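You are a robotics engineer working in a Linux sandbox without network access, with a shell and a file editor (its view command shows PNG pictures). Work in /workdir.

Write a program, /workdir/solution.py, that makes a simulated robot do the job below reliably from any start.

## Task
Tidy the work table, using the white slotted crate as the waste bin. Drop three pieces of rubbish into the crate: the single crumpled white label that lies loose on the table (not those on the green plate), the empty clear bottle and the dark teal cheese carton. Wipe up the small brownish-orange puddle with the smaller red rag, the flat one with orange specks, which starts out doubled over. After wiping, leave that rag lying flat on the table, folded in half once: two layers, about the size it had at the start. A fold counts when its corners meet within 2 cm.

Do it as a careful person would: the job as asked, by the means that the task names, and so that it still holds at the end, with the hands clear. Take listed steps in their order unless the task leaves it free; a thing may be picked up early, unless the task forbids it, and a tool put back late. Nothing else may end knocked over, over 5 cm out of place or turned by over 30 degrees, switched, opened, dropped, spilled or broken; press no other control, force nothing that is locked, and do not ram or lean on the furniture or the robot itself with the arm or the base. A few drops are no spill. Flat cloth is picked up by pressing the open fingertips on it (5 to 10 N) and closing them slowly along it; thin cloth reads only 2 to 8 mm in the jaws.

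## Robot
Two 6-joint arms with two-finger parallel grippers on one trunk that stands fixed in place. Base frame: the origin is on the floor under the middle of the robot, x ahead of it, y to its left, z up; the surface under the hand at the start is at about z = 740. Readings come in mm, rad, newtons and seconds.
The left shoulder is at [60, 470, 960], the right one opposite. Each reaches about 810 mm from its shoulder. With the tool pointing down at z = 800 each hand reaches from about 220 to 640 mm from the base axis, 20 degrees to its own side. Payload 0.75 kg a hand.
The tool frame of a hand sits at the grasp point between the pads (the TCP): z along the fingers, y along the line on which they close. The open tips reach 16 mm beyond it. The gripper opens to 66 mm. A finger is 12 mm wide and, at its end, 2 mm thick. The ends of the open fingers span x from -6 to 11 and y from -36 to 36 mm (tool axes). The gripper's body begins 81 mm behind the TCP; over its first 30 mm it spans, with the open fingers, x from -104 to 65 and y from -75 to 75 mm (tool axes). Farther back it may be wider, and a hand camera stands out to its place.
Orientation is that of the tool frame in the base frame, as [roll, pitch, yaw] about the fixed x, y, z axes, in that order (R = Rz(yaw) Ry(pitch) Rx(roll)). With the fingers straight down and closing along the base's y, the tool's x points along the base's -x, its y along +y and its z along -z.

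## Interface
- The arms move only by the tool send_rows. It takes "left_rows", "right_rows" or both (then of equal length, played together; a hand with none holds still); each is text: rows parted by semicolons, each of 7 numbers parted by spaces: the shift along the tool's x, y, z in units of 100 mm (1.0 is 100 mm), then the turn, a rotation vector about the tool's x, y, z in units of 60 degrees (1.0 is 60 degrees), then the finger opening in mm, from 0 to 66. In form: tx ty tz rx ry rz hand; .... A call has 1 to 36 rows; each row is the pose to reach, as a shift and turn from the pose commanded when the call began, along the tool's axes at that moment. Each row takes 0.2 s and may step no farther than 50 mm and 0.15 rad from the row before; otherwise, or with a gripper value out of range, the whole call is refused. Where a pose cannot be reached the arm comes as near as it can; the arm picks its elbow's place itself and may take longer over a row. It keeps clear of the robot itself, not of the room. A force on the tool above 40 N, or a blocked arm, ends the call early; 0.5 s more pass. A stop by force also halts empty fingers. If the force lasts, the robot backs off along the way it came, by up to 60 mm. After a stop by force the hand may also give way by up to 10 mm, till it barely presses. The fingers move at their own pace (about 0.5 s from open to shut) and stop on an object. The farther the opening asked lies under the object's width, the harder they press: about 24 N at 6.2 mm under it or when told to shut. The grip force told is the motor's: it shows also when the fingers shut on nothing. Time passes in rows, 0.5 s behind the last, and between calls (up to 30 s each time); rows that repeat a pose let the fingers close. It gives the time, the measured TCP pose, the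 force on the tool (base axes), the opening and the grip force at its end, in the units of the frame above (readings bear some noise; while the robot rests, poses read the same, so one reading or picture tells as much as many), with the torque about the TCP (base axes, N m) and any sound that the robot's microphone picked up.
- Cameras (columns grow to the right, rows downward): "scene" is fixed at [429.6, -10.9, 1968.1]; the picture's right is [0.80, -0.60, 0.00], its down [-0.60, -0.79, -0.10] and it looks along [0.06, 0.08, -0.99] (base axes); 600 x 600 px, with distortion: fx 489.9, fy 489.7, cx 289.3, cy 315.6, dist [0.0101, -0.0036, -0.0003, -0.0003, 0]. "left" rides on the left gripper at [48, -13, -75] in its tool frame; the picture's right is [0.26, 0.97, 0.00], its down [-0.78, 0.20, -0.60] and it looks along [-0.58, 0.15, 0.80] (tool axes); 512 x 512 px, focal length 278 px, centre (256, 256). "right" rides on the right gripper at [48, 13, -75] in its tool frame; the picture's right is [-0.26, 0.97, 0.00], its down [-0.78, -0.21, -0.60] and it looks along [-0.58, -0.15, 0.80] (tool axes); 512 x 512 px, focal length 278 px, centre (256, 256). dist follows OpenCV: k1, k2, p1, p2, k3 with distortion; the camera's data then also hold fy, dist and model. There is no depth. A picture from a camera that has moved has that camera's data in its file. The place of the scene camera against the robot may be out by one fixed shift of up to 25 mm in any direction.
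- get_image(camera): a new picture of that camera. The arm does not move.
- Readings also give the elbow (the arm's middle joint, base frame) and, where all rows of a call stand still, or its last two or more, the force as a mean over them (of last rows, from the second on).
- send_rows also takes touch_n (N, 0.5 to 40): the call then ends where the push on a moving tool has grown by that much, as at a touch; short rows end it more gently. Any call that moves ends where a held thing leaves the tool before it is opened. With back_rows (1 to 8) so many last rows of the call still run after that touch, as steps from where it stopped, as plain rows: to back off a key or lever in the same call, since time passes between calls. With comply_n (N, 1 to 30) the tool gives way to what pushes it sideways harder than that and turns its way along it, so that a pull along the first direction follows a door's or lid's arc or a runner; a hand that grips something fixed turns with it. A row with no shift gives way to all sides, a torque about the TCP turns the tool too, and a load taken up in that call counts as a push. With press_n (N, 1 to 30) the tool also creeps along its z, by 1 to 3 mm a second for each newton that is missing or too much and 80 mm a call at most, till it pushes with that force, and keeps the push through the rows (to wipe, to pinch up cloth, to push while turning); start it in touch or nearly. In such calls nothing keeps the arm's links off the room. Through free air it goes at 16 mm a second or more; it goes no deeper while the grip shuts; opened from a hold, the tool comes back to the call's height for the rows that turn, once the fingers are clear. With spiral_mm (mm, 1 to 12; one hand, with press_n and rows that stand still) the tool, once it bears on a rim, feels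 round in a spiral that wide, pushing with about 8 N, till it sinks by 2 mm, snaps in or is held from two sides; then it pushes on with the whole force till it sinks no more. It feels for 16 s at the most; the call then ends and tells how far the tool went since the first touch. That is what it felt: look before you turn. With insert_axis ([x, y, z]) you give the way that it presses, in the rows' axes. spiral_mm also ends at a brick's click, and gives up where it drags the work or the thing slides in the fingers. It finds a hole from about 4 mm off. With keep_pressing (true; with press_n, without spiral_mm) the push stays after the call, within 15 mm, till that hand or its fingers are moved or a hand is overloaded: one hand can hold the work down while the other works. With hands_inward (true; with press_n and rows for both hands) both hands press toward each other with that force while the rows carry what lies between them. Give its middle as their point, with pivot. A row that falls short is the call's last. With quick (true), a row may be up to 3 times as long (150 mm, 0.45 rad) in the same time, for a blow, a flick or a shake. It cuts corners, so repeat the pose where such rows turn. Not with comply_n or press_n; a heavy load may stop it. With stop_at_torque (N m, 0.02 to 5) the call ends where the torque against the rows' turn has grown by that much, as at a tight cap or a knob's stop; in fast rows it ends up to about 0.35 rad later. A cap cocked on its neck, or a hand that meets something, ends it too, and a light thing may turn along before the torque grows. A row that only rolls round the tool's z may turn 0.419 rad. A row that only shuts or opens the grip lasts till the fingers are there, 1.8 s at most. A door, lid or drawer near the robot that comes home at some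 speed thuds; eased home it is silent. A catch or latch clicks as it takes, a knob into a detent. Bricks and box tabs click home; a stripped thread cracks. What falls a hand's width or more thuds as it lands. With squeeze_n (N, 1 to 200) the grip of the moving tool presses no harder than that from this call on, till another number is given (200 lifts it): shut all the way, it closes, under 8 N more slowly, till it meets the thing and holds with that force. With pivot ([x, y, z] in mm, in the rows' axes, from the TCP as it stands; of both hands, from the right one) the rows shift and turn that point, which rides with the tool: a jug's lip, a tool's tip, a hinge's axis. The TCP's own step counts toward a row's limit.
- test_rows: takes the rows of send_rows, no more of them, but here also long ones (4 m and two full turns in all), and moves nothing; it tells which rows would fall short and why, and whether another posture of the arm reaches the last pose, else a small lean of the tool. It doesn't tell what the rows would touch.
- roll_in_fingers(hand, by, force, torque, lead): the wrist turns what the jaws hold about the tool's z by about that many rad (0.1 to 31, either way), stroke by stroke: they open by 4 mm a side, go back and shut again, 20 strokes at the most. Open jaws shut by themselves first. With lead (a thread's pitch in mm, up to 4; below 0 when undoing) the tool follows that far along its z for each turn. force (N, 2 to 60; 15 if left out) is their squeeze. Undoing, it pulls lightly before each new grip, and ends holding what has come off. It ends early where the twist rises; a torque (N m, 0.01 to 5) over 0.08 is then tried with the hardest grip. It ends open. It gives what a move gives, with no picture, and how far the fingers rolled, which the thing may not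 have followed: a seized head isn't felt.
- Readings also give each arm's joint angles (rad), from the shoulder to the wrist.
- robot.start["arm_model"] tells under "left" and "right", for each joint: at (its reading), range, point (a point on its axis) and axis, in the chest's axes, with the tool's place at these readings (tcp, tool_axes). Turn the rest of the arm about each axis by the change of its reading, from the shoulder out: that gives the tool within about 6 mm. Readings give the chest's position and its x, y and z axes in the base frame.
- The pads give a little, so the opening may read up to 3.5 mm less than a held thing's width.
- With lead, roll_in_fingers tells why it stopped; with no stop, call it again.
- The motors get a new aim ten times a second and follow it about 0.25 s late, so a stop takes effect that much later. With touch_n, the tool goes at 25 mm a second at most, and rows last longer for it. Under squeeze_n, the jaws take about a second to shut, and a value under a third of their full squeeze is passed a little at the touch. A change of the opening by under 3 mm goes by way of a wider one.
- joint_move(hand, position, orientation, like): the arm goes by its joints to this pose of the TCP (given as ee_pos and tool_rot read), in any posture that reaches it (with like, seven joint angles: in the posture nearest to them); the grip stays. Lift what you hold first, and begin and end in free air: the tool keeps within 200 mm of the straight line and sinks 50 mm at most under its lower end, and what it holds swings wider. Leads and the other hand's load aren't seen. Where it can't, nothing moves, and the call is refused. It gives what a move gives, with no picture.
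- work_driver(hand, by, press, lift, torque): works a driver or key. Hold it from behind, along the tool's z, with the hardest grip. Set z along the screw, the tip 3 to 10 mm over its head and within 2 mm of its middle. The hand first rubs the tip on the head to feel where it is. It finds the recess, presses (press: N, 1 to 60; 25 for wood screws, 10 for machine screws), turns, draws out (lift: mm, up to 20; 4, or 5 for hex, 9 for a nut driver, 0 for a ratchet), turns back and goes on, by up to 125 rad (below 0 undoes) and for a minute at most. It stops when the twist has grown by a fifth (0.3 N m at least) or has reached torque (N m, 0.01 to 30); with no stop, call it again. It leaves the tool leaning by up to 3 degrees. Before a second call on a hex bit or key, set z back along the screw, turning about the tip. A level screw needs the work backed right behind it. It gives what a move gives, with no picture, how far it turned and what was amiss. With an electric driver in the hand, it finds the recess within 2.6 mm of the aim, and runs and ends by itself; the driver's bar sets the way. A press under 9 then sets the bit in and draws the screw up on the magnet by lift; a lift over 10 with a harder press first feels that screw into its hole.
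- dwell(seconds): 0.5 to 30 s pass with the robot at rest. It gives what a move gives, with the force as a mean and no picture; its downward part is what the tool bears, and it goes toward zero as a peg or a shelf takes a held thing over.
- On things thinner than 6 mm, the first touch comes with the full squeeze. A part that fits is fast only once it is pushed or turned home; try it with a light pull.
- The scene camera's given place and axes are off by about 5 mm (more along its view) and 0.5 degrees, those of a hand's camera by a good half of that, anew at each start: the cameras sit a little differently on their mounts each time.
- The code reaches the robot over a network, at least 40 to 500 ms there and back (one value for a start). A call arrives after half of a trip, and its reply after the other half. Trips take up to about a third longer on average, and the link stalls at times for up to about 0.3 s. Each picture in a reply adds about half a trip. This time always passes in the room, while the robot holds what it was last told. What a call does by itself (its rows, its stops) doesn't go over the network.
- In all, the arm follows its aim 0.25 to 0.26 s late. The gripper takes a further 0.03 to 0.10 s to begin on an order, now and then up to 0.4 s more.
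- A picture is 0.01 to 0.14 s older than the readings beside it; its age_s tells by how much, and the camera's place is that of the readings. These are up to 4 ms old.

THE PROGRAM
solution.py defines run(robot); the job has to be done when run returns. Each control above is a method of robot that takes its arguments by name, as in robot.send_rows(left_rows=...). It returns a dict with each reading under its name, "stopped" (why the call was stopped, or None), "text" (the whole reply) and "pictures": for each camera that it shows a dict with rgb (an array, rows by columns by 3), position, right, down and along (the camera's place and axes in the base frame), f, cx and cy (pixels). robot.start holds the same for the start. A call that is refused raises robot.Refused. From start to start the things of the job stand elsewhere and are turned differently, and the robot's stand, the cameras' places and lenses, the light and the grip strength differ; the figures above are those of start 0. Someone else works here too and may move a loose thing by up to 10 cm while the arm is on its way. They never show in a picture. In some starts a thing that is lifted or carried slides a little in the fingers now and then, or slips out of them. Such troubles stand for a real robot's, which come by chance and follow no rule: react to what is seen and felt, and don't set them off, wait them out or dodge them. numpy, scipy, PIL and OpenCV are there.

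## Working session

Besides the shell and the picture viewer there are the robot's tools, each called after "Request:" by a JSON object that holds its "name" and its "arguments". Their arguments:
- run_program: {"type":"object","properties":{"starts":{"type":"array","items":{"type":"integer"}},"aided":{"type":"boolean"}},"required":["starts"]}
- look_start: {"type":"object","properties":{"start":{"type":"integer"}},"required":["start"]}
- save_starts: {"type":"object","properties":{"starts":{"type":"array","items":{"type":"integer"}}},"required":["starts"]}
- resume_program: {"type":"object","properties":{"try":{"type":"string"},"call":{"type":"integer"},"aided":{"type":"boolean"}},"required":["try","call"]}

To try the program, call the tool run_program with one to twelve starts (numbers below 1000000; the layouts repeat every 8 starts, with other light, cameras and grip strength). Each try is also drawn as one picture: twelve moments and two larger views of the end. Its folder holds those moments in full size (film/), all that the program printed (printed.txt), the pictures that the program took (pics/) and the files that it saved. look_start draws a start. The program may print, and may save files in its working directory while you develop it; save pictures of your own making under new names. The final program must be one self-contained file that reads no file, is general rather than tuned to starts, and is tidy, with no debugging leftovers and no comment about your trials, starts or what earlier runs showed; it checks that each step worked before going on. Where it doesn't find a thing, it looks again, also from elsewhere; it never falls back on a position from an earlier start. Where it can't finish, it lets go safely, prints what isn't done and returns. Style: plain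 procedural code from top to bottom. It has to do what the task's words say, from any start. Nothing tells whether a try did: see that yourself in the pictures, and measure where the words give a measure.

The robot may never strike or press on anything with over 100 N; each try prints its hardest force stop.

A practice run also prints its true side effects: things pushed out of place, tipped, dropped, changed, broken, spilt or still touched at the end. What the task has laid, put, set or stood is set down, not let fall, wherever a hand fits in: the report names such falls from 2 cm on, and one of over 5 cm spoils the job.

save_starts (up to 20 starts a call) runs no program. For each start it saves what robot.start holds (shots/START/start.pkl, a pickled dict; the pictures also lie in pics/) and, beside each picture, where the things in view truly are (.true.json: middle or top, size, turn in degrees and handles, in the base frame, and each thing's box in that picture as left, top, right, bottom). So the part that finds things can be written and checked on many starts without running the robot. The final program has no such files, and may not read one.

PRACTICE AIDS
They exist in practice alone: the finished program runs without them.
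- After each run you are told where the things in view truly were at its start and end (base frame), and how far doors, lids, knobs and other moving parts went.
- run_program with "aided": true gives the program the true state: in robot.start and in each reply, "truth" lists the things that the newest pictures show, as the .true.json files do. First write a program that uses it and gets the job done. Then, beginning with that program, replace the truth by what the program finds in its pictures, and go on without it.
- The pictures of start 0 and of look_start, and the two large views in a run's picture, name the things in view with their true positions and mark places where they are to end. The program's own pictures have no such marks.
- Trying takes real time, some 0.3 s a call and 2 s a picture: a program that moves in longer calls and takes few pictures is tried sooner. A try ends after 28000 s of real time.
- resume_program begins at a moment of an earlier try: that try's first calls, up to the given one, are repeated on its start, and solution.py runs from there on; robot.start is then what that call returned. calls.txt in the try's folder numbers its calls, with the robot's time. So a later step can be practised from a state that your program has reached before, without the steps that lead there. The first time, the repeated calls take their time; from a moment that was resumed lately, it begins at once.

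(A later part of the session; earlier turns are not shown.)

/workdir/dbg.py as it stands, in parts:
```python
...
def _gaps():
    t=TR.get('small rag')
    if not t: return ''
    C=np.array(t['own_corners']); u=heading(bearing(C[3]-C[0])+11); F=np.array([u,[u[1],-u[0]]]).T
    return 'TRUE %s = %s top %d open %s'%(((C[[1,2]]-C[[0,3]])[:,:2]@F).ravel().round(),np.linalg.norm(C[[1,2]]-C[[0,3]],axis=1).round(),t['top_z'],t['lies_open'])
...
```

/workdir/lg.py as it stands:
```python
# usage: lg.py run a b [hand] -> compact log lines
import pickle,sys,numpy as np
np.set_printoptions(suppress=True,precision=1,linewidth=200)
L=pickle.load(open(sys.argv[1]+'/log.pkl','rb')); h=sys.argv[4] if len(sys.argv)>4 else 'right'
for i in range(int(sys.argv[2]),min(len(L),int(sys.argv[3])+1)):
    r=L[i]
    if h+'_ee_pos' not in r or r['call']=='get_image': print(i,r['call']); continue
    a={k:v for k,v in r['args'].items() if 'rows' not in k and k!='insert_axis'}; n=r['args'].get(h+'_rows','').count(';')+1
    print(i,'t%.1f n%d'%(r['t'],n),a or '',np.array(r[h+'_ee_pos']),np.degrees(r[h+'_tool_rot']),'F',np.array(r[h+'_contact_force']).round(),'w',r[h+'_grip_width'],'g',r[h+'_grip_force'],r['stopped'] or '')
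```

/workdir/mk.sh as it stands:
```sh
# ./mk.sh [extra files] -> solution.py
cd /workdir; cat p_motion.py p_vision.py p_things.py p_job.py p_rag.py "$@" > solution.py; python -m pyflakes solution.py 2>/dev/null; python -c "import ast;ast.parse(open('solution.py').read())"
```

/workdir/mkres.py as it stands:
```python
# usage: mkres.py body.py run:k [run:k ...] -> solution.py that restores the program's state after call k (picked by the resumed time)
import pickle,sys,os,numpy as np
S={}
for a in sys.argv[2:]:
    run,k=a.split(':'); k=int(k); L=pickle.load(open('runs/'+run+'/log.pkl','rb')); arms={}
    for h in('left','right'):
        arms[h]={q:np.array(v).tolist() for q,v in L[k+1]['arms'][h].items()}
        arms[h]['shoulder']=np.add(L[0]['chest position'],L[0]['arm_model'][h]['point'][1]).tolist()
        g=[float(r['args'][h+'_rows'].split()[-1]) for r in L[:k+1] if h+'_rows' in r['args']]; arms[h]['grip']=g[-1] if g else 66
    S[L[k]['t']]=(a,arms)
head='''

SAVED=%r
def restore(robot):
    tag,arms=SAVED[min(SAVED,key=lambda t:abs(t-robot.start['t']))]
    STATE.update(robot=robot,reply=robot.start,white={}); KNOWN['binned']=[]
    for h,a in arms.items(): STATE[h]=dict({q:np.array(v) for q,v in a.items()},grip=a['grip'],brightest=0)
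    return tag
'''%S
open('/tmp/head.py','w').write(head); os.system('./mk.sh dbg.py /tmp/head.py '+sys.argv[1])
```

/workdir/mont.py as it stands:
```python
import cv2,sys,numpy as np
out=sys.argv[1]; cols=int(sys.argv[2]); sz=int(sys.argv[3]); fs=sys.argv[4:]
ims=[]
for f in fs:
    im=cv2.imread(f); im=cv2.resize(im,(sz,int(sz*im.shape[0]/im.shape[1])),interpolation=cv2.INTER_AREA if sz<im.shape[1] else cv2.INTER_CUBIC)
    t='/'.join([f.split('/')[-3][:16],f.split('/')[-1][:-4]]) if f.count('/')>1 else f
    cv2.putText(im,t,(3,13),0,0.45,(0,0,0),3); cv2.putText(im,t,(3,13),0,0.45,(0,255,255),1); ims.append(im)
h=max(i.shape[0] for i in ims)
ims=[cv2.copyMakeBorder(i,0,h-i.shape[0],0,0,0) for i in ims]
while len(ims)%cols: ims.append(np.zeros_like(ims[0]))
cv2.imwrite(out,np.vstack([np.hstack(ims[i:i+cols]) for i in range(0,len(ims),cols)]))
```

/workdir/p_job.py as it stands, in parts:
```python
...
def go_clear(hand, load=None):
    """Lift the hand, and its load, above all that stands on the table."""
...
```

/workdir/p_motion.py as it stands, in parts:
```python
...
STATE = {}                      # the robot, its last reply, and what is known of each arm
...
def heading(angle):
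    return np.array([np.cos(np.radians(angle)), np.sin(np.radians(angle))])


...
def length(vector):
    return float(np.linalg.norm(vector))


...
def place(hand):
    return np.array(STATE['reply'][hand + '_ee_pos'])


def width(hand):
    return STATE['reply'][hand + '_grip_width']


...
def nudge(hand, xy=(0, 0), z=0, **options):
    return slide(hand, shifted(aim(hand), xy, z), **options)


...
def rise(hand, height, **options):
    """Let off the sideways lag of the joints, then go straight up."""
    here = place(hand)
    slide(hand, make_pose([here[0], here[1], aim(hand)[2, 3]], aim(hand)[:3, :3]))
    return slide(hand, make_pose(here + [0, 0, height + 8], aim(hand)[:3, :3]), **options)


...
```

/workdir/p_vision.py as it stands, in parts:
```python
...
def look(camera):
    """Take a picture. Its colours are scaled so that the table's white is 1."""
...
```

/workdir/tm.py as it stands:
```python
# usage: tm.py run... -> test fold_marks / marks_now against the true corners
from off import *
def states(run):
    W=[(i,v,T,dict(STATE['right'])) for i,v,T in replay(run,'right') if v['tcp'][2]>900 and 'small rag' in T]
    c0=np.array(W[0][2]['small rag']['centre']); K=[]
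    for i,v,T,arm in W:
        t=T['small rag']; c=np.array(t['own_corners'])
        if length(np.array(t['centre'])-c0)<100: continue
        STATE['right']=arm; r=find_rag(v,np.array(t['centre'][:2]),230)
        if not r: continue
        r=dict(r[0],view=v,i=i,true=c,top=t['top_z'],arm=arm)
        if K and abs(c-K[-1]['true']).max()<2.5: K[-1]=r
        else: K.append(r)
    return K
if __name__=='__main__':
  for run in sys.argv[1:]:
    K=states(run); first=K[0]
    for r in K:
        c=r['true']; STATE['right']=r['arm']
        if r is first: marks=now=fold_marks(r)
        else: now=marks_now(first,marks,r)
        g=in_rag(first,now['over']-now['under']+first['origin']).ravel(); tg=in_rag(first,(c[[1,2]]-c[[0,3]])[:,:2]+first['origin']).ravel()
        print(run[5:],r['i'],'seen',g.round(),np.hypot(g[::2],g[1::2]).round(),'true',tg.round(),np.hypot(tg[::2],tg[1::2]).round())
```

```bash
cd /workdir && cat runs/026*33*/note.txt | cut -c1-220
```

```text
7 t13 seek(left find_carton) -> {middle=[315.  141.3] long=127.0 short=56.8 angle=91.1 z=775.0} [320 150 757]
11 t16 level(left [{'camera': 'left', ) -> True 
11 t16 calibrate(left) -> None [ 0.6 -1.1  0. ] [-5.7  4.6  3.2]
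15 t27 locate_crate() -> None {middle=[795. 291.] angle=0.0}[785 295 812]
17 t30 seek(left find_carton) -> {middle=[322.8 147.8] long=125.6 short=55.8 angle=91.2 z=775.0} [320 150 757]
21 t38 seek(left find_bottle) -> {middle=[429.  201.8] long=30.0 short=29.2 angle=90.0 z=897.0} [426 203 817]
27 t48 seek(left find_label) -> {middle=[363. 246.] long=49.1 short=41.0 angle=176.1 z=743.0} [360 250 742]
27 t48 best_grip(left label) -> P[360. 253. 754.] z[ 21. -42. -88.] 60.9612835987902 
31 t56 label_shift() -> [-2.5  3. ] 
  ! 37 stopped in row 7 (left hand): the held thing left the tool; the commanded pose is now the 
40 t82 shut(left 6) -> None at [367.2 252.7 756.3] w 2.4 g 5.4
40 t82 take_label(left) -> arr at [367.2 252.7 756.3] w 2.4 g 5.4
43 t87 pose_in_crate(left) -> P[752. 300. 766.] z[ 65. -16. -74.] 
45 t93 crate_has_moved() -> False 
52 t112 put_in_crate(left label) -> True [-646 -454  772]
54 t114 crate_has_gained() -> False 
58 t119 seek(left find_label) -> {middle=[460.6 191.2] long=36.4 short=11.7 angle=51.8 z=743.0} [-569  113   14]
64 t130 seek(left find_bottle) -> {middle=[429.1 202.1] long=30.0 short=29.2 angle=90.0 z=897.0} [426 203 817]
64 t130 best_grip(left bottle) -> P[429. 202. 885.] z[   0.    0. -100.] 66.0 
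73 t142 lower(left) -> True at [428.4 202.7 884.8] w 66.0 g 0.1
74 t144 take_bottle(left) -> arr at [428.  202.6 883.6] w 29.5 g 33.0
77 t149 pose_in_crate(left) -> P[640. 364. 917.] z[ 10.  -2. -99.] 
79 t153 crate_has_moved() -> False 
84 t167 put_in_crate(left bottle) -> True [648 359 822]
86 t168 crate_has_gained() -> True 
88 t171 seek(left find_carton) -> {middle=[323.1 147.9] long=124.9 short=55.7 angle=91.3 z=775.0} [320 150 757]
88 t171 best_grip(left carton) -> P[323. 148. 765.] z[   0.    0. -100.] 66.0 
92 t178 drift() -> [-0.5 -1.5] 
95 t182 lower(left) -> True at [325.4 141.8 766.9] w 66.0 g 0.1
96 t185 take_carton(left) -> arr at [325.2 141.6 766.4] w 57.6 g 32.5
99 t190 pose_in_crate(left) -> P[672. 204. 967.] z[ 46. -20. -87.] 
101 t194 crate_has_moved() -> False 
106 t204 put_in_crate(left carton) -> True [668 201 762]
108 t206 crate_has_gained() -> True 
113 t216 seek(right find_rag) -> {middle=[384.4  24.8] long=212.8 short=98.8 angle=349.0 z=743.0} [380  30 742]
117 t219 level(right [{'camera': 'right',) -> True 
117 t219 calibrate(right) -> None [ 0.7  1.8 -0. ] [0.3 0.1 1.7]
121 t229 seek(right find_puddle) -> {middle=[ 342.8 -113.2] long=52.5 short=45.0 angle=90.0 z=740.0} 
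123 t232 seek(right find_rag) -> {middle=[375.2  28. ] long=212.0 short=97.9 angle=348.2 z=743.0} [380  30 742]
123 t232 best_grip(right rag) -> P[375.   2. 756.] z[   0.    0. -100.] 24 
127 t237 drift() -> [-2.  -2.5] 
132 t244 drift() -> [-0.5 -0.5] 
132 t244 land(right) -> True 
138 t257 still_wet(right) -> None 
140 t259 seek(right find_rag) -> {middle=[ 327.5 -174.6] long=210.1 short=96.8 angle=346.0 z=743.0} [ 331 -169  742]
140 t259 fold_marks() -> seen [22. 37.] TRUE [ 21.  -8.  14. -30.] = [22. 34.] top 751 open 0.67
144 t266 drift() -> [-0.5  1. ] 
150 t276 drift() -> [-1.5  2.5] 
150 t276 land(right) -> True 
151 t285 shut(right 3) -> None at [ 315.3 -166.2  757.9] w 1.4 g 0.1
155 t292 pull_upper_layer(right) -> 0 TRUE [ 21.  -4.  18. -32.] = [21. 37.] top 752 open 0.66
157 t296 seek(right find_rag) -> {middle=[ 328.3 -176.2] long=210.1 short=95.9 angle=346.9 z=743.0} [ 332 -171  742]
157 t296 marks_now() -> seen [21. 38.] TRUE [ 21.  -4.  18. -32.] = [21. 37.] top 752 open 0.66
161 t306 drift() -> [-1.5  1.5] 
167 t316 drift() -> [-2.5  2.5] 
167 t316 land(right) -> True 
168 t324 shut(right 3) -> None at [ 316.2 -169.6  757.7] w 0.0 g 14.2
172 t331 pull_upper_layer(right) -> 0 TRUE [ 21.  -2.  18. -30.] = [21. 35.] top 751 open 0.65
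174 t334 seek(right find_rag) -> {middle=[ 328.8 -177.2] long=209.6 short=94.8 angle=348.2 z=743.0} [ 332 -173  742]
174 t334 marks_now() -> seen [20. 38.] TRUE [ 21.  -2.  18. -30.] = [21. 35.] top 751 open 0.65
178 t344 drift() -> [-2.  1.] 
184 t354 drift() -> [-3.  2.] 
184 t354 land(right) -> True 
185 t358 shut(right 3) -> None at [ 315.4 -174.7  758.1] w 1.7 g 33.4
194 t370 pull_upper_layer(right) -> 1 TRUE [ 17.  -9.  24. -27.] = [19. 38.] top 757 open 0.6
196 t373 seek(right find_rag) -> {middle=[ 313.3 -188.5] long=209.2 short=88.5 angle=1.5 z=743.0} [ 316 -187  744]
196 t373 marks_now() -> seen [19. 30.] TRUE [ 17.  -9.  24. -27.] = [19. 38.] top 757 open 0.6
200 t384 drift() -> [0.5 0. ] 
206 t394 drift() -> [1. 1.] 
206 t394 land(right) -> True 
207 t398 shut(right 3) -> None at [ 327.3 -185.6  758. ] w 0.0 g 25.5
211 t406 pull_upper_layer(right) -> 0 TRUE [ 12.  65. -31.  43.] = [80. 90.] top 953 open 0.26
235 t438 seek(right find_rag) -> None [ 366 -449  956]
```

```bash
cd /workdir && cat > x_stall.py <<'EOF'


def st(): return 'w%.1f g%d'%(width('right'),STATE['reply']['right_grip_force'])
def _run(robot):
    tag=restore(robot); h='right'; out=[tag,st()]
    nudge(h,grip=6,rows=1,hold=1); out+=[st()]
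    nudge(h,grip=0,rows=1,hold=3); out+=[st(),_gaps()]
    pull=-10*heading(346)+15*heading(256)
    goal=place(h)+np.r_[pull,6]
    rise(h,2,step=5)
    for _ in range(9):
        miss=goal-place(h)
        if length(miss[:2])<2: break
        nudge(h,0.6*miss[:2],0.5*miss[2],step=4)
    out+=[st()]
    nudge(h,grip=20,rows=5); go_clear(h); look(h)
    print(*out)
EOF
python mkres.py x_stall.py 026_start33:151; sed -n '149,153p' runs/026_start33/calls.txt | cut -c1-200
```

```text
149 276.1 s send_rows
150 276.3 s get_image
151 284.9 s send_rows
152 287.5 s send_rows
153 288.4 s send_rows
```

Request:
{"name": "resume_program", "arguments": {"try": "026_start33", "call": 151, "aided": true}}

```text
start 33: the program ran to its end; ended at 301 s after 12 calls; force stops 0; side effects: spoilt label on the floor; picture: runs/028_start33/film.png
truly, at the start (base frame, mm): crumpled label middle [360.0, 250.0, 742.0], its own corners [[342.0, 270.0, 740.0], [338.0, 233.0, 742.0], [378.0, 230.0, 742.0], [382.0, 266.0, 740.0]], 100% lying open; slotted crate middle [785.0, 295.0, 812.0], turned -91.0 degrees; empty bottle middle [426.0, 203.0, 817.0], turned -29.0 degrees; cheese carton middle [320.0, 150.0, 757.0], turned -90.0 degrees; small rag middle [380.0, 30.0, 742.0], its own corners [[278.0, 26.0, 740.0], [300.0, 30.0, 743.0], [465.0, -14.0, 744.0], [446.0, -42.0, 740.0]], 69% lying open; white work table top [587.0, -34.0, 740.0], turned -90.0 degrees; bottle cap middle [426.0, 203.0, 888.0], turned -29.0 degrees; glue cap middle [461.0, -221.0, 753.0], turned -57.0 degrees; paper label middle [526.0, -125.0, 750.0], its own corners [[505.0, -142.0, 756.0], [510.0, -103.0, 756.0], [548.0, -107.0, 746.0], [543.0, -147.0, 745.0]], 100% lying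 open; paper label middle [542.0, -92.0, 751.0], its own corners [[557.0, -115.0, 745.0], [565.0, -76.0, 748.0], [528.0, -70.0, 762.0], [518.0, -107.0, 753.0]], 100% lying open; paper label middle [540.0, -102.0, 751.0], its own corners [[516.0, -91.0, 761.0], [552.0, -76.0, 752.0], [566.0, -113.0, 746.0], [528.0, -127.0, 749.0]], 100% lying open; paper label middle [537.0, -156.0, 748.0], its own corners [[516.0, -138.0, 753.0], [520.0, -178.0, 753.0], [559.0, -174.0, 746.0], [554.0, -134.0, 743.0]], 100% lying open; paper label middle [545.0, -169.0, 748.0], its own corners [[521.0, -154.0, 751.0], [531.0, -193.0, 753.0], [569.0, -183.0, 746.0], [559.0, -144.0, 745.0]], 100% lying open; paper label middle [554.0, -143.0, 745.0], its own corners [[566.0, -169.0, 744.0], [529.0, -155.0, 750.0], [543.0, -118.0, 746.0], [580.0, -132.0, 743.0]], 100% lying open; paper label middle [565.0, -113.0, 745.0], its own corners [[575.0, -139.0, 744.0], [591.0, -102.0, 744.0], [554.0, -87.0, 749.0], [539.0, -124.0, 748.0]], 100% lying open; paper label middle [581.0, -65.0, 750.0], its own corners [[608.0, -57.0, 750.0], [573.0, -39.0, 759.0], [554.0, -73.0, 751.0], [589.0, -91.0, 743.0]], 100% lying open
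truly, at the end (base frame, mm): crumpled label middle [677.0, 25.0, 7.0], its own corners [[689.0, 41.0, 6.0], [676.0, 14.0, 3.0], [667.0, 20.0, 0.0], [679.0, 29.0, 19.0]], 42% lying open; slotted crate middle [787.0, 294.0, 812.0], turned -90.0 degrees; empty bottle middle [648.0, 358.0, 822.0], turned -3.0 degrees; cheese carton middle [668.0, 201.0, 762.0], turned -1.0 degrees; small rag middle [332.0, -172.0, 742.0], its own corners [[230.0, -171.0, 740.0], [251.0, -173.0, 743.0], [417.0, -219.0, 744.0], [392.0, -245.0, 740.0]], 65% lying open; white work table top [587.0, -34.0, 740.0], turned -90.0 degrees; glue cap middle [461.0, -221.0, 753.0], turned -57.0 degrees; paper label middle [526.0, -125.0, 750.0], its own corners [[505.0, -142.0, 756.0], [510.0, -103.0, 756.0], [548.0, -107.0, 746.0], [543.0, -147.0, 745.0]], 100% lying open; paper label middle [537.0, -156.0, 748.0], its own corners [[516.0, -138.0, 753.0], [520.0, -178.0, 753.0], [559.0, -174.0, 746.0], [554.0, -134.0, 743.0]], 100% lying open; paper label middle [545.0, -169.0, 748.0], its own corners [[521.0, -154.0, 751.0], [531.0, -193.0, 753.0], [569.0, -183.0, 746.0], [559.0, -144.0, 745.0]], 100% lying open; paper label middle [540.0, -102.0, 751.0], its own corners [[516.0, -91.0, 761.0], [552.0, -76.0, 752.0], [566.0, -113.0, 746.0], [528.0, -127.0, 749.0]], 100% lying open; paper label middle [553.0, -182.0, 749.0], its own corners [[565.0, -157.0, 746.0], [528.0, -169.0, 752.0], [542.0, -206.0, 757.0], [578.0, -195.0, 746.0]], 100% lying open; paper label middle [542.0, -92.0, 751.0], its own corners [[557.0, -115.0, 745.0], [565.0, -76.0, 748.0], [528.0, -70.0, 762.0], [518.0, -107.0, 753.0]], 100% lying open; paper label middle [556.0, -187.0, 748.0], its own corners [[583.0, -194.0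, 744.0], [562.0, -160.0, 743.0], [529.0, -181.0, 751.0], [551.0, -215.0, 753.0]], 100% lying open; paper label middle [554.0, -143.0, 745.0], its own corners [[566.0, -169.0, 744.0], [529.0, -155.0, 750.0], [543.0, -118.0, 746.0], [580.0, -132.0, 743.0]], 100% lying open; paper label middle [565.0, -113.0, 745.0], its own corners [[575.0, -139.0, 744.0], [591.0, -102.0, 744.0], [554.0, -87.0, 749.0], [539.0, -124.0, 748.0]], 100% lying open
026_start33:151 w1.4 g0 w4.8 g0 w0.0 g26 TRUE [ 22.  -3.  18. -32.] = [22. 37.] top 752 open 0.66 w0.0 g25
TRUE [ 21.  -3.  18. -31.] = [21. 36.] top 752 open 0.65 calls 13 cpu 1
```

```bash
cd /workdir; python lg.py runs/026_start33 204 212 right 2>&1 | cut -c1-200; cat > x_stall.py <<'EOF'


def st(): return 'w%.1f g%d'%(width('right'),STATE['reply']['right_grip_force'])
def _run(robot):
    tag=restore(robot); h='right'; look(h); out=[tag,st(),_gaps()]
    pull=-10*heading(0)+15*heading(270)
    goal=place(h)+np.r_[pull,6]
    rise(h,2,step=5)
    for _ in range(9):
        miss=goal-place(h)
        if length(miss[:2])<2: break
        nudge(h,0.6*miss[:2],0.5*miss[2],step=4)
    out+=[st(),_gaps()]; look(h)
    nudge(h,grip=20,rows=5); look(h); rise(h,25,step=12); look(h); out+=[_gaps()]; go_clear(h); look(h)
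    print(*out,sep='\n')
EOF
python mkres.py x_stall.py 026_start33:207
```

```text
204 t391.3 n8 {'press_n': 3} [ 325.4 -187.9  758.3] [-178.5    1.6  175.2] F [-7. -7. 11.] w 19.7 g 0.0 
205 t393.6 n8 {'press_n': 3} [ 325.8 -187.6  758.4] [-178.6    1.6  175.2] F [-5. -5.  8.] w 19.7 g 0.0 
206 get_image
207 t398.1 n11 {'press_n': 3} [ 327.3 -185.6  758. ] [-179.     2.   175.1] F [-6. -6. 10.] w 0.0 g 25.5 
208 t400.6 n5  [ 327.4 -185.7  758.3] [-179.    2.  175.] F [1. 2. 0.] w 7.7 g 0.0 
209 t401.5 n1  [ 327.6 -185.4  758. ] [-178.8    1.8  175.1] F [-10. -14.  13.] w 7.4 g 0.0 
210 t403.2 n5  [ 322.  -189.8  789.4] [-176.9    0.4  175. ] F [ -2.  -2. -10.] w 8.2 g 0.0 
211 t405.5 n8  [ 325.9 -186.5  967.6] [-176.9    0.4  175.1] F [-0.  0. -8.] w 8.2 g 0.1 
212 t409.2 n15  [ 312.3 -180.8  962.2] [-179.3   -1.4  -74. ] F [12. 13.  2.] w 66.0 g 0.1 
```

Request:
{"name": "resume_program", "arguments": {"try": "026_start33", "call": 207, "aided": true}}

```text
start 33: the program ran to its end; ended at 419 s after 17 calls; force stops 0; side effects: spoilt label on the floor; wiping rag is still touched; picture: runs/029_start33/film.png
truly, at the start (base frame, mm): crumpled label middle [360.0, 250.0, 742.0], its own corners [[342.0, 270.0, 740.0], [338.0, 233.0, 742.0], [378.0, 230.0, 742.0], [382.0, 266.0, 740.0]], 100% lying open; slotted crate middle [785.0, 295.0, 812.0], turned -91.0 degrees; empty bottle middle [426.0, 203.0, 817.0], turned -29.0 degrees; cheese carton middle [320.0, 150.0, 757.0], turned -90.0 degrees; small rag middle [380.0, 30.0, 742.0], its own corners [[278.0, 26.0, 740.0], [300.0, 30.0, 743.0], [465.0, -14.0, 744.0], [446.0, -42.0, 740.0]], 69% lying open; white work table top [587.0, -34.0, 740.0], turned -90.0 degrees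; bottle cap middle [426.0, 203.0, 888.0], turned -29.0 degrees; glue cap middle [461.0, -221.0, 753.0], turned -57.0 degrees; paper label middle [526.0, -125.0, 750.0], its own corners [[505.0, -142.0, 756.0], [510.0, -103.0, 756.0], [548.0, -107.0, 746.0], [543.0, -147.0, 745.0]], 100% lying open; paper label middle [542.0, -92.0, 751.0], its own corners [[557.0, -115.0, 745.0], [565.0, -76.0, 748.0], [528.0, -70.0, 762.0], [518.0, -107.0, 753.0]], 100% lying open; paper label middle [540.0, -102.0, 751.0], its own corners [[516.0, -91.0, 761.0], [552.0, -76.0, 752.0], [566.0, -113.0, 746.0], [528.0, -127.0, 749.0]], 100% lying open; paper label middle [537.0, -156.0, 748.0], its own corners [[516.0, -138.0, 753.0], [520.0, -178.0, 753.0], [559.0, -174.0, 746.0], [554.0, -134.0, 743.0]], 100% lying open; paper label middle [545.0, -169.0, 748.0], its own corners [[521.0, -154.0, 751.0], [531.0, -193.0, 753.0], [569.0, -183.0, 746.0], [559.0, -144.0, 745.0]], 100% lying open; paper label middle [554.0, -143.0, 745.0], its own corners [[566.0, -169.0, 744.0], [529.0, -155.0, 750.0], [543.0, -118.0, 746.0], [580.0, -132.0, 743.0]], 100% lying open; paper label middle [565.0, -113.0, 745.0], its own corners [[575.0, -139.0, 744.0], [591.0, -102.0, 744.0], [554.0, -87.0, 749.0], [539.0, -124.0, 748.0]], 100% lying open; paper label middle [581.0, -65.0, 750.0], its own corners [[608.0, -57.0, 750.0], [573.0, -39.0, 759.0], [554.0, -73.0, 751.0], [589.0, -91.0, 743.0]], 100% lying open
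truly, at the end (base frame, mm): slotted crate middle [787.0, 294.0, 812.0], turned -90.0 degrees; empty bottle middle [648.0, 358.0, 822.0], turned -3.0 degrees; cheese carton middle [668.0, 201.0, 762.0], turned -1.0 degrees; small rag middle [310.0, -203.0, 876.0], its own corners [[262.0, -242.0, 817.0], [335.0, -187.0, 868.0], [312.0, -260.0, 917.0], [348.0, -155.0, 815.0]], 21% lying open; white work table top [587.0, -34.0, 740.0], turned -90.0 degrees; glue cap middle [461.0, -221.0, 753.0], turned -57.0 degrees; paper label middle [526.0, -125.0, 750.0], its own corners [[505.0, -142.0, 756.0], [510.0, -103.0, 756.0], [548.0, -107.0, 746.0], [543.0, -147.0, 745.0]], 100% lying open; paper label middle [537.0, -156.0, 748.0], its own corners [[516.0, -138.0, 753.0], [520.0, -178.0, 753.0], [559.0, -174.0, 746.0], [554.0, -134.0, 743.0]], 100% lying open; paper label middle [545.0, -169.0, 748.0], its own corners [[521.0, -154.0, 751.0], [531.0, -193.0, 753.0], [569.0, -183.0, 746.0], [559.0, -144.0, 745.0]], 100% lying open; paper label middle [553.0, -182.0, 749.0], its own corners [[565.0, -157.0, 746.0], [528.0, -169.0, 752.0], [542.0, -206.0, 757.0], [578.0, -195.0, 746.0]], 100% lying open; paper label middle [556.0, -187.0, 748.0], its own corners [[583.0, -194.0, 744.0], [562.0, -160.0, 743.0], [529.0, -181.0, 751.0], [551.0, -215.0, 753.0]], 100% lying open; paper label middle [540.0, -102.0, 751.0], its own corners [[516.0, -91.0, 761.0], [552.0, -76.0, 752.0], [566.0, -113.0, 746.0], [528.0, -127.0, 749.0]], 100% lying open; paper label middle [554.0, -143.0, 745.0], its own corners [[566.0, -169.0, 744.0], [529.0, -155.0, 750.0], [543.0, -118.0, 746.0], [580.0, -132.0, 743.0]], 100% lying open; paper label middle [542.0, -92.0, 751.0], its own corners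 [[557.0, -115.0, 745.0], [565.0, -76.0, 748.0], [528.0, -70.0, 762.0], [518.0, -107.0, 753.0]], 100% lying open; large rag middle [320.0, -470.0, 751.0], its own corners [[279.0, -373.0, 740.0], [336.0, -566.0, 740.0], [389.0, -546.0, 740.0], [337.0, -371.0, 740.0]], 43% lying open; paper label middle [575.0, -162.0, 746.0], its own corners [[552.0, -146.0, 748.0], [559.0, -185.0, 749.0], [598.0, -178.0, 744.0], [591.0, -139.0, 744.0]], 100% lying open
026_start33:207
w0.0 g25
TRUE [ 19.  -6.  22. -22.] = [20. 34.] top 756 open 0.57
w0.0 g25
TRUE [ 17.  -8.  12. -13.] = [19. 29.] top 765 open 0.49
TRUE [14. -7. -4.  1.] = [16. 23.] top 784 open 0.5
TRUE [  84.   35. -104.   49.] = [105. 147.] top 955 open 0.23 calls 18 cpu 1
```

```bash
cd /workdir && ls runs/029_start33 runs/029_start33/pics && python mont.py v/a.png 3 420 $(ls runs/029_start33/pics/*right.png | head -6)
```

```text
runs/029_start33:
calls.txt
film
film.png
log.pkl
note.txt
pics
printed.txt
solution.py

runs/029_start33/pics:
249_right.json
249_right.png
257_right.json
257_right.png
259_right.json
259_right.png
262_right.json
262_right.png
266_right.json
266_right.png
```

View /workdir/v/a.png

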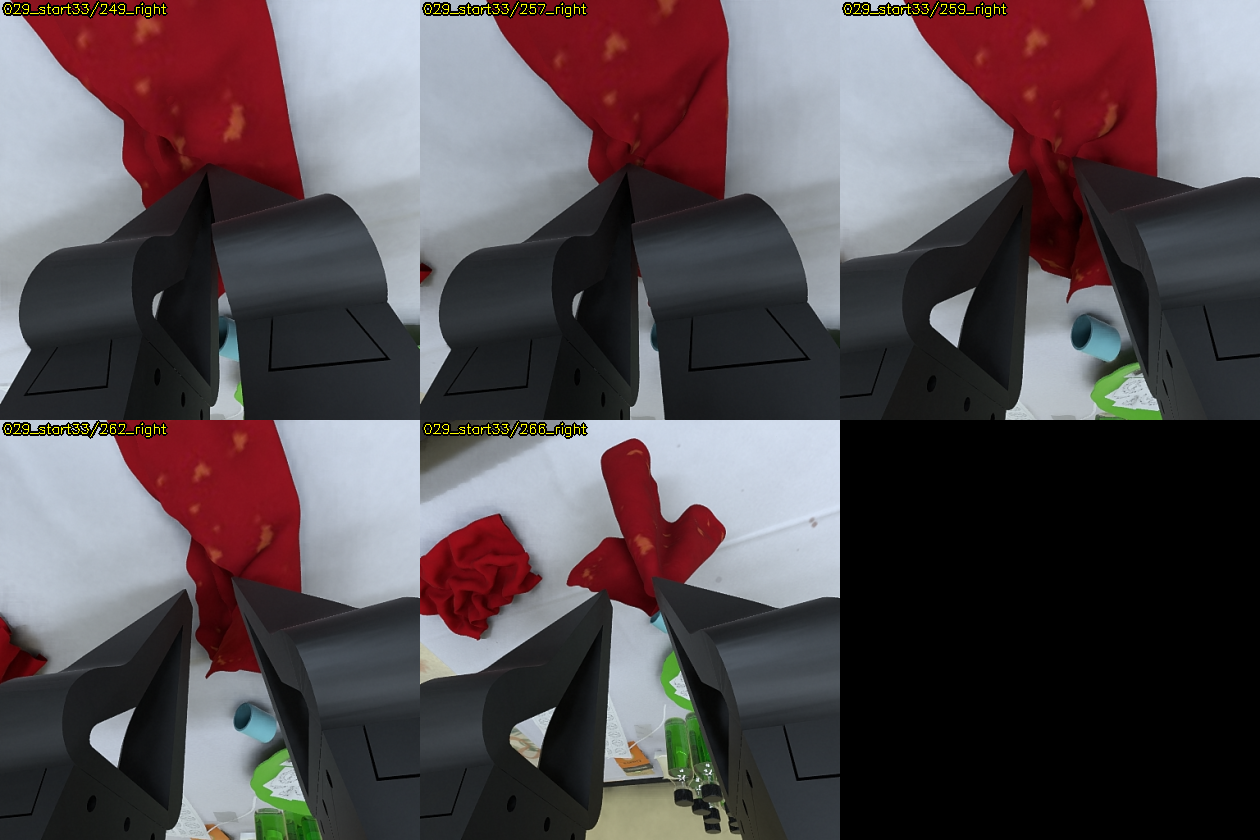

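```bash
cd /workdir; cat pv.py; python fp.py runs/024* runs/026* | cut -c1-200; grep -h "shut(right\|pull_upper" runs/024*/note.txt runs/026*/note.txt | cut -c1-130
```

```text
# usage: pv.py run... -> picture before the first pinch of each run, fingertips marked
from off import *
ims=[]
for run in sys.argv[1:]:
    L=pickle.load(open(run+'/log.pkl','rb'))
    I=[i for i,r in enumerate(L) if 'press_n' in r['args'] and 'right_rows' in r['args'] and float(r['args']['right_rows'].split()[-1])==0 and float(r['args']['right_rows'].split(';')[0].split()[-1])>5][0]
    for i,v,T in replay(run,'right'):
        if i==I-1: break
    P=measured('right'); tips=P[:3,3]+TIP*P[:3,2]; d=P[:3,1]*(1 if P[1,1]<0 else -1)
    R2=STATE['right']['twist']@Rotation.from_euler('xyz',L[I]['right_tool_rot']).as_matrix(); d2=R2[:,1]*(1 if R2[1,1]<0 else -1)
    g=plot(tips[:2],(38,34),.3,bearing(d)+90); C=from_above(dict(v,colours=v['whole']),g,743); R=C[...,0]; med=np.nanmedian(R[redness(C)>.4]); im=img(np.dstack([(R/med-.35)/1.1]*3),255); im[~(redness(C)>.25)]=(120,60,0)
    for s in(-1,1): cv2.polylines(im,[cell(g,[tips[:2]+s*10.5*d[:2]+a*P[:2,0] for a in(-6,6)])],False,(0,255,0))
    w=dict(v,colours=v['whole']); o=d[:2]/length(d[:2]); e=edge_beyond_finger('right',w,o); E=flap_edge(w,plot(tips[:2],(34,17),.25,bearing(o)+90))
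    for p in cell(g,E[::6]): cv2.circle(im,tuple(p),1,(0,0,255),-1)
    cv2.putText(im,'inset %.1f'%(e or -99),(3,215),0,.5,(0,200,255),2)
    ims.append(tag(im,'%s w%.1f g%d'%(run[5:].replace('_start',':'),L[I]['right_grip_width'],L[I]['right_grip_force'])))
    print(run[5:],'roll %.1f -> %.1f pitch %.1f'%(np.degrees(d[2]),np.degrees(d2[2]),np.degrees(P[2,0])),'z %.1f'%(tips[2]-740),'Fz',L[I-2]['right_contact_force'][2],L[I]['right_contact_force'][2],'w',L[I]['right_grip_width'],'move',((np.array(L[I]['right_ee_pos'])-P[:3,3])@np.array([d,P[:3,0],[0,0,1]]).T))
sheet(ims,5)
024_start18 53 at [90. 39.] w 1.4 path -3,5,7 -5,6,10 -8,10,8 -9,12,8
     shut [ 6. 10.  6.  6.  0.  0.  0.  0.] z [ 8. 14.  4.  0.] top 756.0
     pull [ 6. 12. -4.  7. -6. 11.  0.  0.] z [ 3. 24.  4.  0.] top 767.0
     free [ 4.  9. -5.  6. -7. 16.  0.  0.] z [3. 3. 4. 0.] top 759.0
024_start20 96 at [94. 33.] w 1.2 path 1,7,6 -4,12,8 -8,14,7 -9,13,7
     shut [ 7. 11.  6.  8.  3. -1.  1. -0.] z [16. 17.  4.  0.] top 761.0
     pull [ 9. 25.  7. 23. -5. 20.  1. -0.] z [4. 6. 4. 0.] top 766.0
     free [ 5. 15. -5. 13. -9. 25.  1. -0.] z [2. 2. 4. 0.] top 759.0
024_start21 67 at [89. 41.] w 1.4 path 
     shut [ 7. 12.  6. 11.  0.  0.  0.  0.] z [9. 9. 5. 0.] top 754.0
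     pull [ 7. 12.  6. 11.  0.  0.  0.  0.] z [9. 9. 5. 0.] top 754.0
     free [ 3.  4.  2.  5.  1.  2. -0.  2.] z [3. 4. 4. 0.] top 751.0
024_start21 88 at [94. 39.] w 1.4 path -1,3,12 -4,5,11 -8,9,9 -9,11,8
     shut [ 7. 10.  8.  9.  3. -2.  0.  0.] z [15. 15.  5.  0.] top 760.0
     pull [ 4. 10. -5.  8. -9. 26.  0.  0.] z [ 8. 20.  4.  0.] top 764.0
     free [  4.  10.  -8.  10. -10.  28.   0.   0.] z [5. 4. 4. 0.] top 756.0
024_start24 51 at [93. 40.] w 1.1 path -3,4,12 -5,7,12 -8,11,8 -9,12,7 -10,13,7
     shut [ 7. 12.  6.  9.  2. -0.  1. -0.] z [ 8. 13.  5.  0.] top 756.0
     pull [ 5. 14. -6.  9. -9. 25.  1. -0.] z [ 3. 19.  4.  0.] top 764.0
     free [  4.  11.  -8.   8. -10.  28.   1.  -0.] z [3. 3. 4. 0.] top 758.0
026_start31 144 at [100.  38.] w 1.1 path -3,3,12 -5,7,13 -8,13,9 -8,14,8 -9,15,7
     shut [ 2.  3.  4.  7.  3. -1.  0.  1.] z [1. 4. 4. 0.] top 757.0
     pull [ 2.  7. -7. 17. -6. 24.  0.  1.] z [0. 4. 4. 0.] top 766.0
     free [ 2.  7. -6. 14. -7. 27. -1.  1.] z [0. 3. 4. 0.] top 760.0
026_start33 151 at [92. 33.] w 1.4 path 
     shut [ 2.  3.  3.  7.  4. -1.  0.  1.] z [0. 3. 4. 0.] top 752.0
     pull [ 2.  3.  3.  7.  4. -1.  0.  1.] z [0. 3. 4. 0.] top 752.0
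     free [ 0.  2.  1.  6.  4. -1.  0.  1.] z [0. 3. 4. 0.] top 752.0
026_start33 168 at [94. 35.] w 0.0 path 
     shut [ 2. -0.  2.  5.  1. -0.  1. -0.] z [0. 3. 4. 0.] top 758.0
     pull [ 2. -0.  2.  5.  1. -0.  1. -0.] z [0. 3. 4. 0.] top 758.0
     free [ 1.  3.  0.  5.  0.  1.  1. -0.] z [0. 3. 4. 0.] top 751.0
026_start33 185 at [93. 38.] w 1.7 path -2,4,9 -6,6,10 -8,10,8 -10,12,7
     shut [ 6. 14.  8.  9.  0.  0.  0.  0.] z [ 9. 15.  4.  0.] top 756.0
     pull [ 3. 40.  2. 30. -9. -8. -8. -5.] z [ 5.  9. 11.  0.] top 759.0
     free [  5.  49.  -1.  37. -12.  -6.  -9.  -3.] z [ 2.  3. 10.  0.] top 757.0
026_start33 207 at [114.  28.] w 0.0 path 
     shut [-1. -0. -0.  2. -2.  5.  2.  1.] z [ 1.  2. 14.  0.] top 756.0
     pull [-1. -0. -0.  2. -2.  5.  2.  1.] z [ 1.  2. 14.  0.] top 756.0
     free [  45.  -35.   91.  -12.  -79.  -36.  -80. -108.] z [ 73. 119. 149.  76.] top 953.0
026_start34 151 at [93. 37.] w 0.0 path 
     shut [3. 3. 5. 7. 2. 1. 0. 0.] z [3. 4. 4. 0.] top 756.0
     pull [3. 3. 5. 7. 2. 1. 0. 0.] z [3. 4. 4. 0.] top 756.0
     free [ 4.  6.  2.  8.  2.  1. -1.  0.] z [2. 3. 4. 0.] top 752.0
026_start34 180 at [93. 39.] w 1.8 path 
     shut [ 3.  6.  6.  7.  1.  1.  1. -0.] z [ 9. 11.  4.  0.] top 757.0
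     pull [ 3.  6.  6.  7.  1.  1.  1. -0.] z [ 9. 11.  4.  0.] top 757.0
     free [ 1.  7.  2.  6.  1. -0.  1. -1.] z [4. 4. 4. 0.] top 754.0
026_start34 197 at [121.  41.] w 1.3 path -5,5,8 -7,9,10 -9,12,8 -11,15,7
     shut [-2. -3.  0.  2. -1.  9. -2.  6.] z [2. 4. 5. 0.] top 755.0
     pull [-1. -2. -9.  5. -9. 20. -2.  6.] z [1. 2. 5. 0.] top 765.0
     free [ -1.  -2. -10.  -2. -11.  24.  -2.   6.] z [2. 2. 4. 0.] top 766.0
026_start35 141 at [93. 40.] w 1.2 path -4,3,12 -6,6,12 -8,12,9 -9,16,8
     shut [ 4.  6.  5. 10.  3. -1.  0.  1.] z [7. 7. 4. 0.] top 757.0
     pull [ 3. 10. -5. 20. -4. 24.  0.  1.] z [3. 8. 4. 0.] top 761.0
     free [ 3. 10. -5. 18. -5. 26.  0.  1.] z [2. 4. 4. 0.] top 758.0
53 t93 shut(right 3) -> None at [ 304.9 -165.8  758.7] w 1.4 g 23.5
62 t106 pull_upper_layer(right) -> 1 TRUE [ 11. -10.   8. -15.] = [15. 17.] top 759 open 0.62
70 t105 pull_upper_layer(right) -> None TRUE [ 20.  -7.  19. -32.] = [21. 37.] top 755 open 0.66
96 t150 shut(right 3) -> None at [318.7 -76.1 759.3] w 1.2 g 33.7
105 t162 pull_upper_layer(right) -> 1 TRUE [12. -6. 13. -6.] = [13. 14.] top 759 open 0.58
67 t110 shut(right 3) -> None at [ 311.  -218.4  758.1] w 1.4 g 0.1
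71 t117 pull_upper_layer(right) -> 0 TRUE [ 19.  -8.  15. -31.] = [20. 34.] top 751 open 0.66
88 t147 shut(right 3) -> None at [ 318.3 -221.6  758.1] w 1.4 g 20.3
97 t159 pull_upper_layer(right) -> 1 TRUE [ 9. -8.  5. -3.] = [12.  7.] top 756 open 0.59
51 t80 shut(right 3) -> None at [ 314.1 -220.7  758.2] w 1.1 g 28.2
61 t93 pull_upper_layer(right) -> 1 TRUE [  9. -11.   3.  -2.] = [14.  5.] top 758 open 0.61
144 t244 shut(right 3) -> None at [ 323.9 -221.9  758. ] w 1.1 g 32.8
154 t256 pull_upper_layer(right) -> 1 TRUE [12. -0.  7. -4.] = [13.  9.] top 760 open 0.59
151 t285 shut(right 3) -> None at [ 315.3 -166.2  757.9] w 1.4 g 0.1
155 t292 pull_upper_layer(right) -> 0 TRUE [ 21.  -4.  18. -32.] = [21. 37.] top 752 open 0.66
168 t324 shut(right 3) -> None at [ 316.2 -169.6  757.7] w 0.0 g 14.2
172 t331 pull_upper_layer(right) -> 0 TRUE [ 21.  -2.  18. -30.] = [21. 35.] top 751 open 0.65
185 t358 shut(right 3) -> None at [ 315.4 -174.7  758.1] w 1.7 g 33.4
194 t370 pull_upper_layer(right) -> 1 TRUE [ 17.  -9.  24. -27.] = [19. 38.] top 757 open 0.6
207 t398 shut(right 3) -> None at [ 327.3 -185.6  758. ] w 0.0 g 25.5
211 t406 pull_upper_layer(right) -> 0 TRUE [ 12.  65. -31.  43.] = [80. 90.] top 953 open 0.26
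151 t251 shut(right 3) -> None at [ 314.2 -160.3  758.9] w 0.0 g 26.2
155 t258 pull_upper_layer(right) -> 0 TRUE [ 18.  -6.  17. -30.] = [19. 35.] top 752 open 0.65
180 t300 shut(right 3) -> None at [ 315.1 -164.7  759.1] w 1.8 g 30.8
184 t306 pull_upper_layer(right) -> 2 TRUE [ 19.  -6.  17. -28.] = [20. 34.] top 754 open 0.65
197 t332 shut(right 3) -> None at [ 343.9 -174.4  759.1] w 1.3 g 25.2
206 t343 pull_upper_layer(right) -> 1 TRUE [ 10.  -6.   8. -11.] = [12. 14.] top 766 open 0.57
141 t247 shut(right 3) -> None at [ 316.1 -222.   759.1] w 1.2 g 31.8
150 t260 pull_upper_layer(right) -> 1 TRUE [12.  0.  8. -4.] = [12. 10.] top 758 open 0.59
```

```bash
cd /workdir && cat tv.py; python fp.py runs/019* runs/020* runs/021* runs/022* runs/023* | grep -A1 --no-group-separator " at " | paste - - | sed 's/path[^\t]*//' | cut -c1-150 | head -5; python fp.py runs/019* runs/020* runs/021* runs/022* runs/023* | awk '/ at /{printf "%s %s %s %s %s %s w=%s", $1,$2,$4,$5,$6,$7,$0~/w/?gensub(/.* w ([0-9.]+) .*/,"\\1",1):""} /pull/{print "  ",$0}' | cut -c1-150
```

```text
# usage: tv.py run... -> last rag view of each run with seen (yellow over/cyan under) and true (green/blue) corners
from tm import *
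ims=[]
for run in sys.argv[1:]:
    K=states(run); first=K[0]; STATE['right']=first['arm']; marks=fold_marks(first)
    for r in (first,K[-1]):
        STATE['right']=r['arm']; now=marks if r is first else marks_now(first,marks,r)
        g=plot(r['middle'],(125,62),.4,r['angle']); C=from_above(r['view'],g,743); R=C[...,0]; med=np.nanmedian(R[redness(C)>.4]); im=img(np.dstack([(R/med-.45)/.9]*3),255); im[~(redness(C)>.25)]=(120,60,0)
        c=r['true'][:,:2]; off=now['under'][1]-c[3]
        for p,col in [(now['over'],(0,255,255)),(now['under'],(255,255,0)),(c[[1,2]]+off,(0,255,0)),(c[[0,3]]+off,(0,0,255))]:
            for q in cell(g,p): cv2.circle(im,tuple(q),3,col,-1)
        ims.append(tag(im,run[5:]))
sheet(ims,2)
019_start0 34 at [195.  56.] w 1.5 	     shut [ 1. -2.  1. -2. -0. -1. -4.  4.] z [0. 3. 9. 0.] top 753.0
019_start3 34 at [159.  42.] w 1.7 	     shut [ 0. -4.  1. -1. -4. 10. -3.  6.] z [0. 3. 4. 0.] top 761.0
019_start5 34 at [139.  36.] w 1.5 	     shut [  0.  -4.   3.   3. -10.  12.  -1.   4.] z [0. 3. 2. 0.] top 753.0
020_start1 169 at [131.  34.] w 1.1 	     shut [ 0. -3.  1. -0. -2.  8. -1.  3.] z [ 0.  3. 11.  2.] top 753.0
020_start1 193 at [103.  43.] w 1.6 	     shut [-1.  0. -1.  1.  0.  0.  0.  0.] z [0. 3. 4. 1.] top 766.0
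019_start0 34 [195. 56.] w 1.5 w=1.5        pull [ 1. -2.  1. -2. -0. -1. -4.  5.] z [ 0.  3. 21.  0.] top 761.0
019_start3 34 [159. 42.] w 1.7 w=1.7        pull [ 0. -4.  1.  2. -6.  9. -3.  6.] z [0. 3. 4. 0.] top 758.0
019_start5 34 [139. 36.] w 1.5 w=1.5        pull [  0.  -4.   4.   4. -12.  13.  -1.   4.] z [0. 3. 5. 0.] top 759.0
020_start1 169 [131. 34.] w 1.1 w=1.1        pull [  1.  -2.   3.   3. -20.  17.  -8.  -1.] z [ 0.  3. 24.  0.] top 768.0
020_start1 193 [103. 43.] w 1.6 w=1.6        pull [-1.  1.  1.  4.  1.  1.  0.  0.] z [0. 4. 5. 4.] top 768.0
020_start1 230 [129. 89.] w 0.0 w=0.0        pull [ 0. -4.  1. -2. -3. 11. -2. 10.] z [0. 4. 4. 2.] top 764.0
020_start1 247 [150. 68.] w 1.6 w=1.6        pull [  3.  -1.   3.  -1. -28.   2.  -0.   8.] z [0. 4. 2. 2.] top 770.0
020_start8 167 [130. 37.] w 1.4 w=1.4        pull [  1.  -3.   8.   7. -23.  24.   0.   1.] z [0. 4. 4. 5.] top 769.0
020_start8 196 [150. 60.] w 1.6 w=1.6        pull [ 6. -9.  6. -5.  0. 11.  0. 11.] z [0. 4. 4. 2.] top 765.0
020_start8 225 [150. 55.] w 1.6 w=1.6        pull [ 4. -9.  5. -7.  8. -2. -1. 12.] z [0. 4. 4. 1.] top 779.0
020_start8 251 [155. 48.] w 2.2 w=2.2        pull [ 3. -6.  2. -4. -9. -3.  1. -0.] z [0. 4. 6. 1.] top 773.0
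021_start0 45 [75. 45.] w 1.5 w=1.5        pull [  7.  15.  -6.  13. -14.  30.  -0.  -1.] z [0. 5. 4. 0.] top 759.0
021_start1 55 [19. 35.] w 1.6 w=1.6        pull [ -2.  10. -12.   2.  -9.   8.   1.  -4.] z [ 0. 13.  4.  0.] top 768.0
021_start1 86 [183. 26.] w 1.6 w=1.6        pull [ 1. -3.  3.  1. -7.  9. -2.  1.] z [0. 9. 4. 0.] top 760.0
021_start3 53 [96. 40.] w 1.4 w=1.4        pull [ 1.  6. -7. 15. -9. 28.  0.  0.] z [0. 2. 4. 0.] top 766.0
021_start4 50 [117. 31.] w 1.5 w=1.5        pull [ 1. -2. -2.  2. -0. 11.  0.  2.] z [0. 3. 4. 0.] top 752.0
021_start4 82 [187. 60.] w 1.5 w=1.5        pull [  3. -12.   4.  -9.  -4.  23.  -8.  18.] z [0. 3. 4. 0.] top 752.0
022_start4 151 [74. 36.] w 1.5 w=1.5        pull [  7.  20.  -9.  14. -12.  25.  -0.  -1.] z [ 4. 10.  4.  0.] top 762.0
022_start4 176 [64. 36.] w 1.9 w=1.9        pull [ 4. 21.  0. 20. -4.  0. -7.  1.] z [8. 3. 4. 0.] top 761.0
022_start5 199 [79. 43.] w 1.3 w=1.3        pull [  3.  12. -10.  10. -11.  26.   1.  -1.] z [ 3. 10.  4.  0.] top 759.0
022_start6 133 [73. 41.] w 1.3 w=1.3        pull [  4.  15.  -9.  15. -10.  27.   1.  -2.] z [ 3. 11.  4.  0.] top 761.0
022_start7 136 [79. 40.] w 1.3 w=1.3        pull [  3.  12. -11.   8. -12.  28.   1.  -1.] z [4. 7. 4. 0.] top 758.0
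023_start18 162 [85. 39.] w 2.2 w=2.2        pull [  2.  35.  -1.  30. -10.  -7.  -9.  -7.] z [11.  7.  4.  0.] top 763.0
023_start18 193 [81. 36.] w 2.2 w=2.2        pull [  0.  27.  -1.  24.  -8.  -7. -10.  -5.] z [14. 11.  4.  0.] top 767.0
023_start18 223 [82. 33.] w 2.2 w=2.2        pull [ 0. 21. -1. 19. -2. -6. -0. -4.] z [16. 12.  4.  0.] top 767.0
023_start18 253 [84. 32.] w 2.5 w=2.5        pull [ 1. 23. -2. 18. -5. -8. -4. -5.] z [11. 12.  4.  0.] top 767.0
023_start18 286 [83. 36.] w 2.9 w=2.9        pull [ -6.  15.  -5.  11. -16.   4. -19.  -1.] z [10.  8.  4.  0.] top 766.0
023_start18 315 [79. 35.] w 2.9 w=2.9        pull [ -4.   7.  -4.   7. -13.  -2. -14.  -3.] z [21. 14.  3.  1.] top 773.0
023_start18 344 [82. 37.] w 1.8 w=1.8        pull [  2.  21.   1.  14.   2. -12.   4.  -6.] z [ 9. 12.  4.  1.] top 766.0
023_start20 177 [92. 32.] w 1.2 w=1.2        pull [  6.  16.  -7.  14. -20.  35.   0.   0.] z [4. 3. 4. 0.] top 759.0
023_start20 207 [81. 39.] w 1.6 w=1.6        pull [-2. 15. -2. 19. -2. -3. -2. -3.] z [14.  6.  4.  0.] top 761.0
023_start20 230 [83. 40.] w 1.8 w=1.8        pull [ 3. 26.  1. 25. -3.  0. -5. -1.] z [9. 5. 4. 0.] top 759.0
023_start20 250 [84. 33.] w 2.1 w=2.1        pull [ 4. 11.  2. 18.  5.  0. -1. -0.] z [22.  9.  4.  0.] top 767.0
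023_start20 300 [86. 33.] w 2.3 w=2.3        pull [  6.  10.   3.   6. -16.  10. -15.   8.] z [9. 3. 4. 2.] top 770.0
023_start21 238 [89. 43.] w 1.5 w=1.5        pull [  1.  12.  -9.  14. -11.  22.   1.  -4.] z [ 4. 11.  4.  0.] top 760.0
023_start24 158 [91. 38.] w 1.8 w=1.8        pull [  3.  34.  -1.  19. -11. -15.  -8. -12.] z [18. 32.  5.  0.] top 772.0
023_start24 180 [88. 37.] w 1.8 w=1.8        pull [ -2.  30.  -6.  16. -10.  -7. -11.  -4.] z [ 8. 32.  8.  0.] top 772.0
023_start24 253 [88. 40.] w 1.8 w=1.8        pull [  1.  34.  -3.  27. -11. -11. -10.  -8.] z [ 9. 13. 14.  9.] top 762.0
023_start24 274 [91. 36.] w 2.2 w=2.2        pull [ -8.   7. -18.  17. -12.  -2. -20.  -4.] z [23. 17. 15.  3.] top 769.0
023_start24 328 [88. 33.] w 2.9 w=2.9        pull [ -8.  10. -13.   2. -16.  -3. -21.  -1.] z [21. 38. 11.  0.] top 778.0
```

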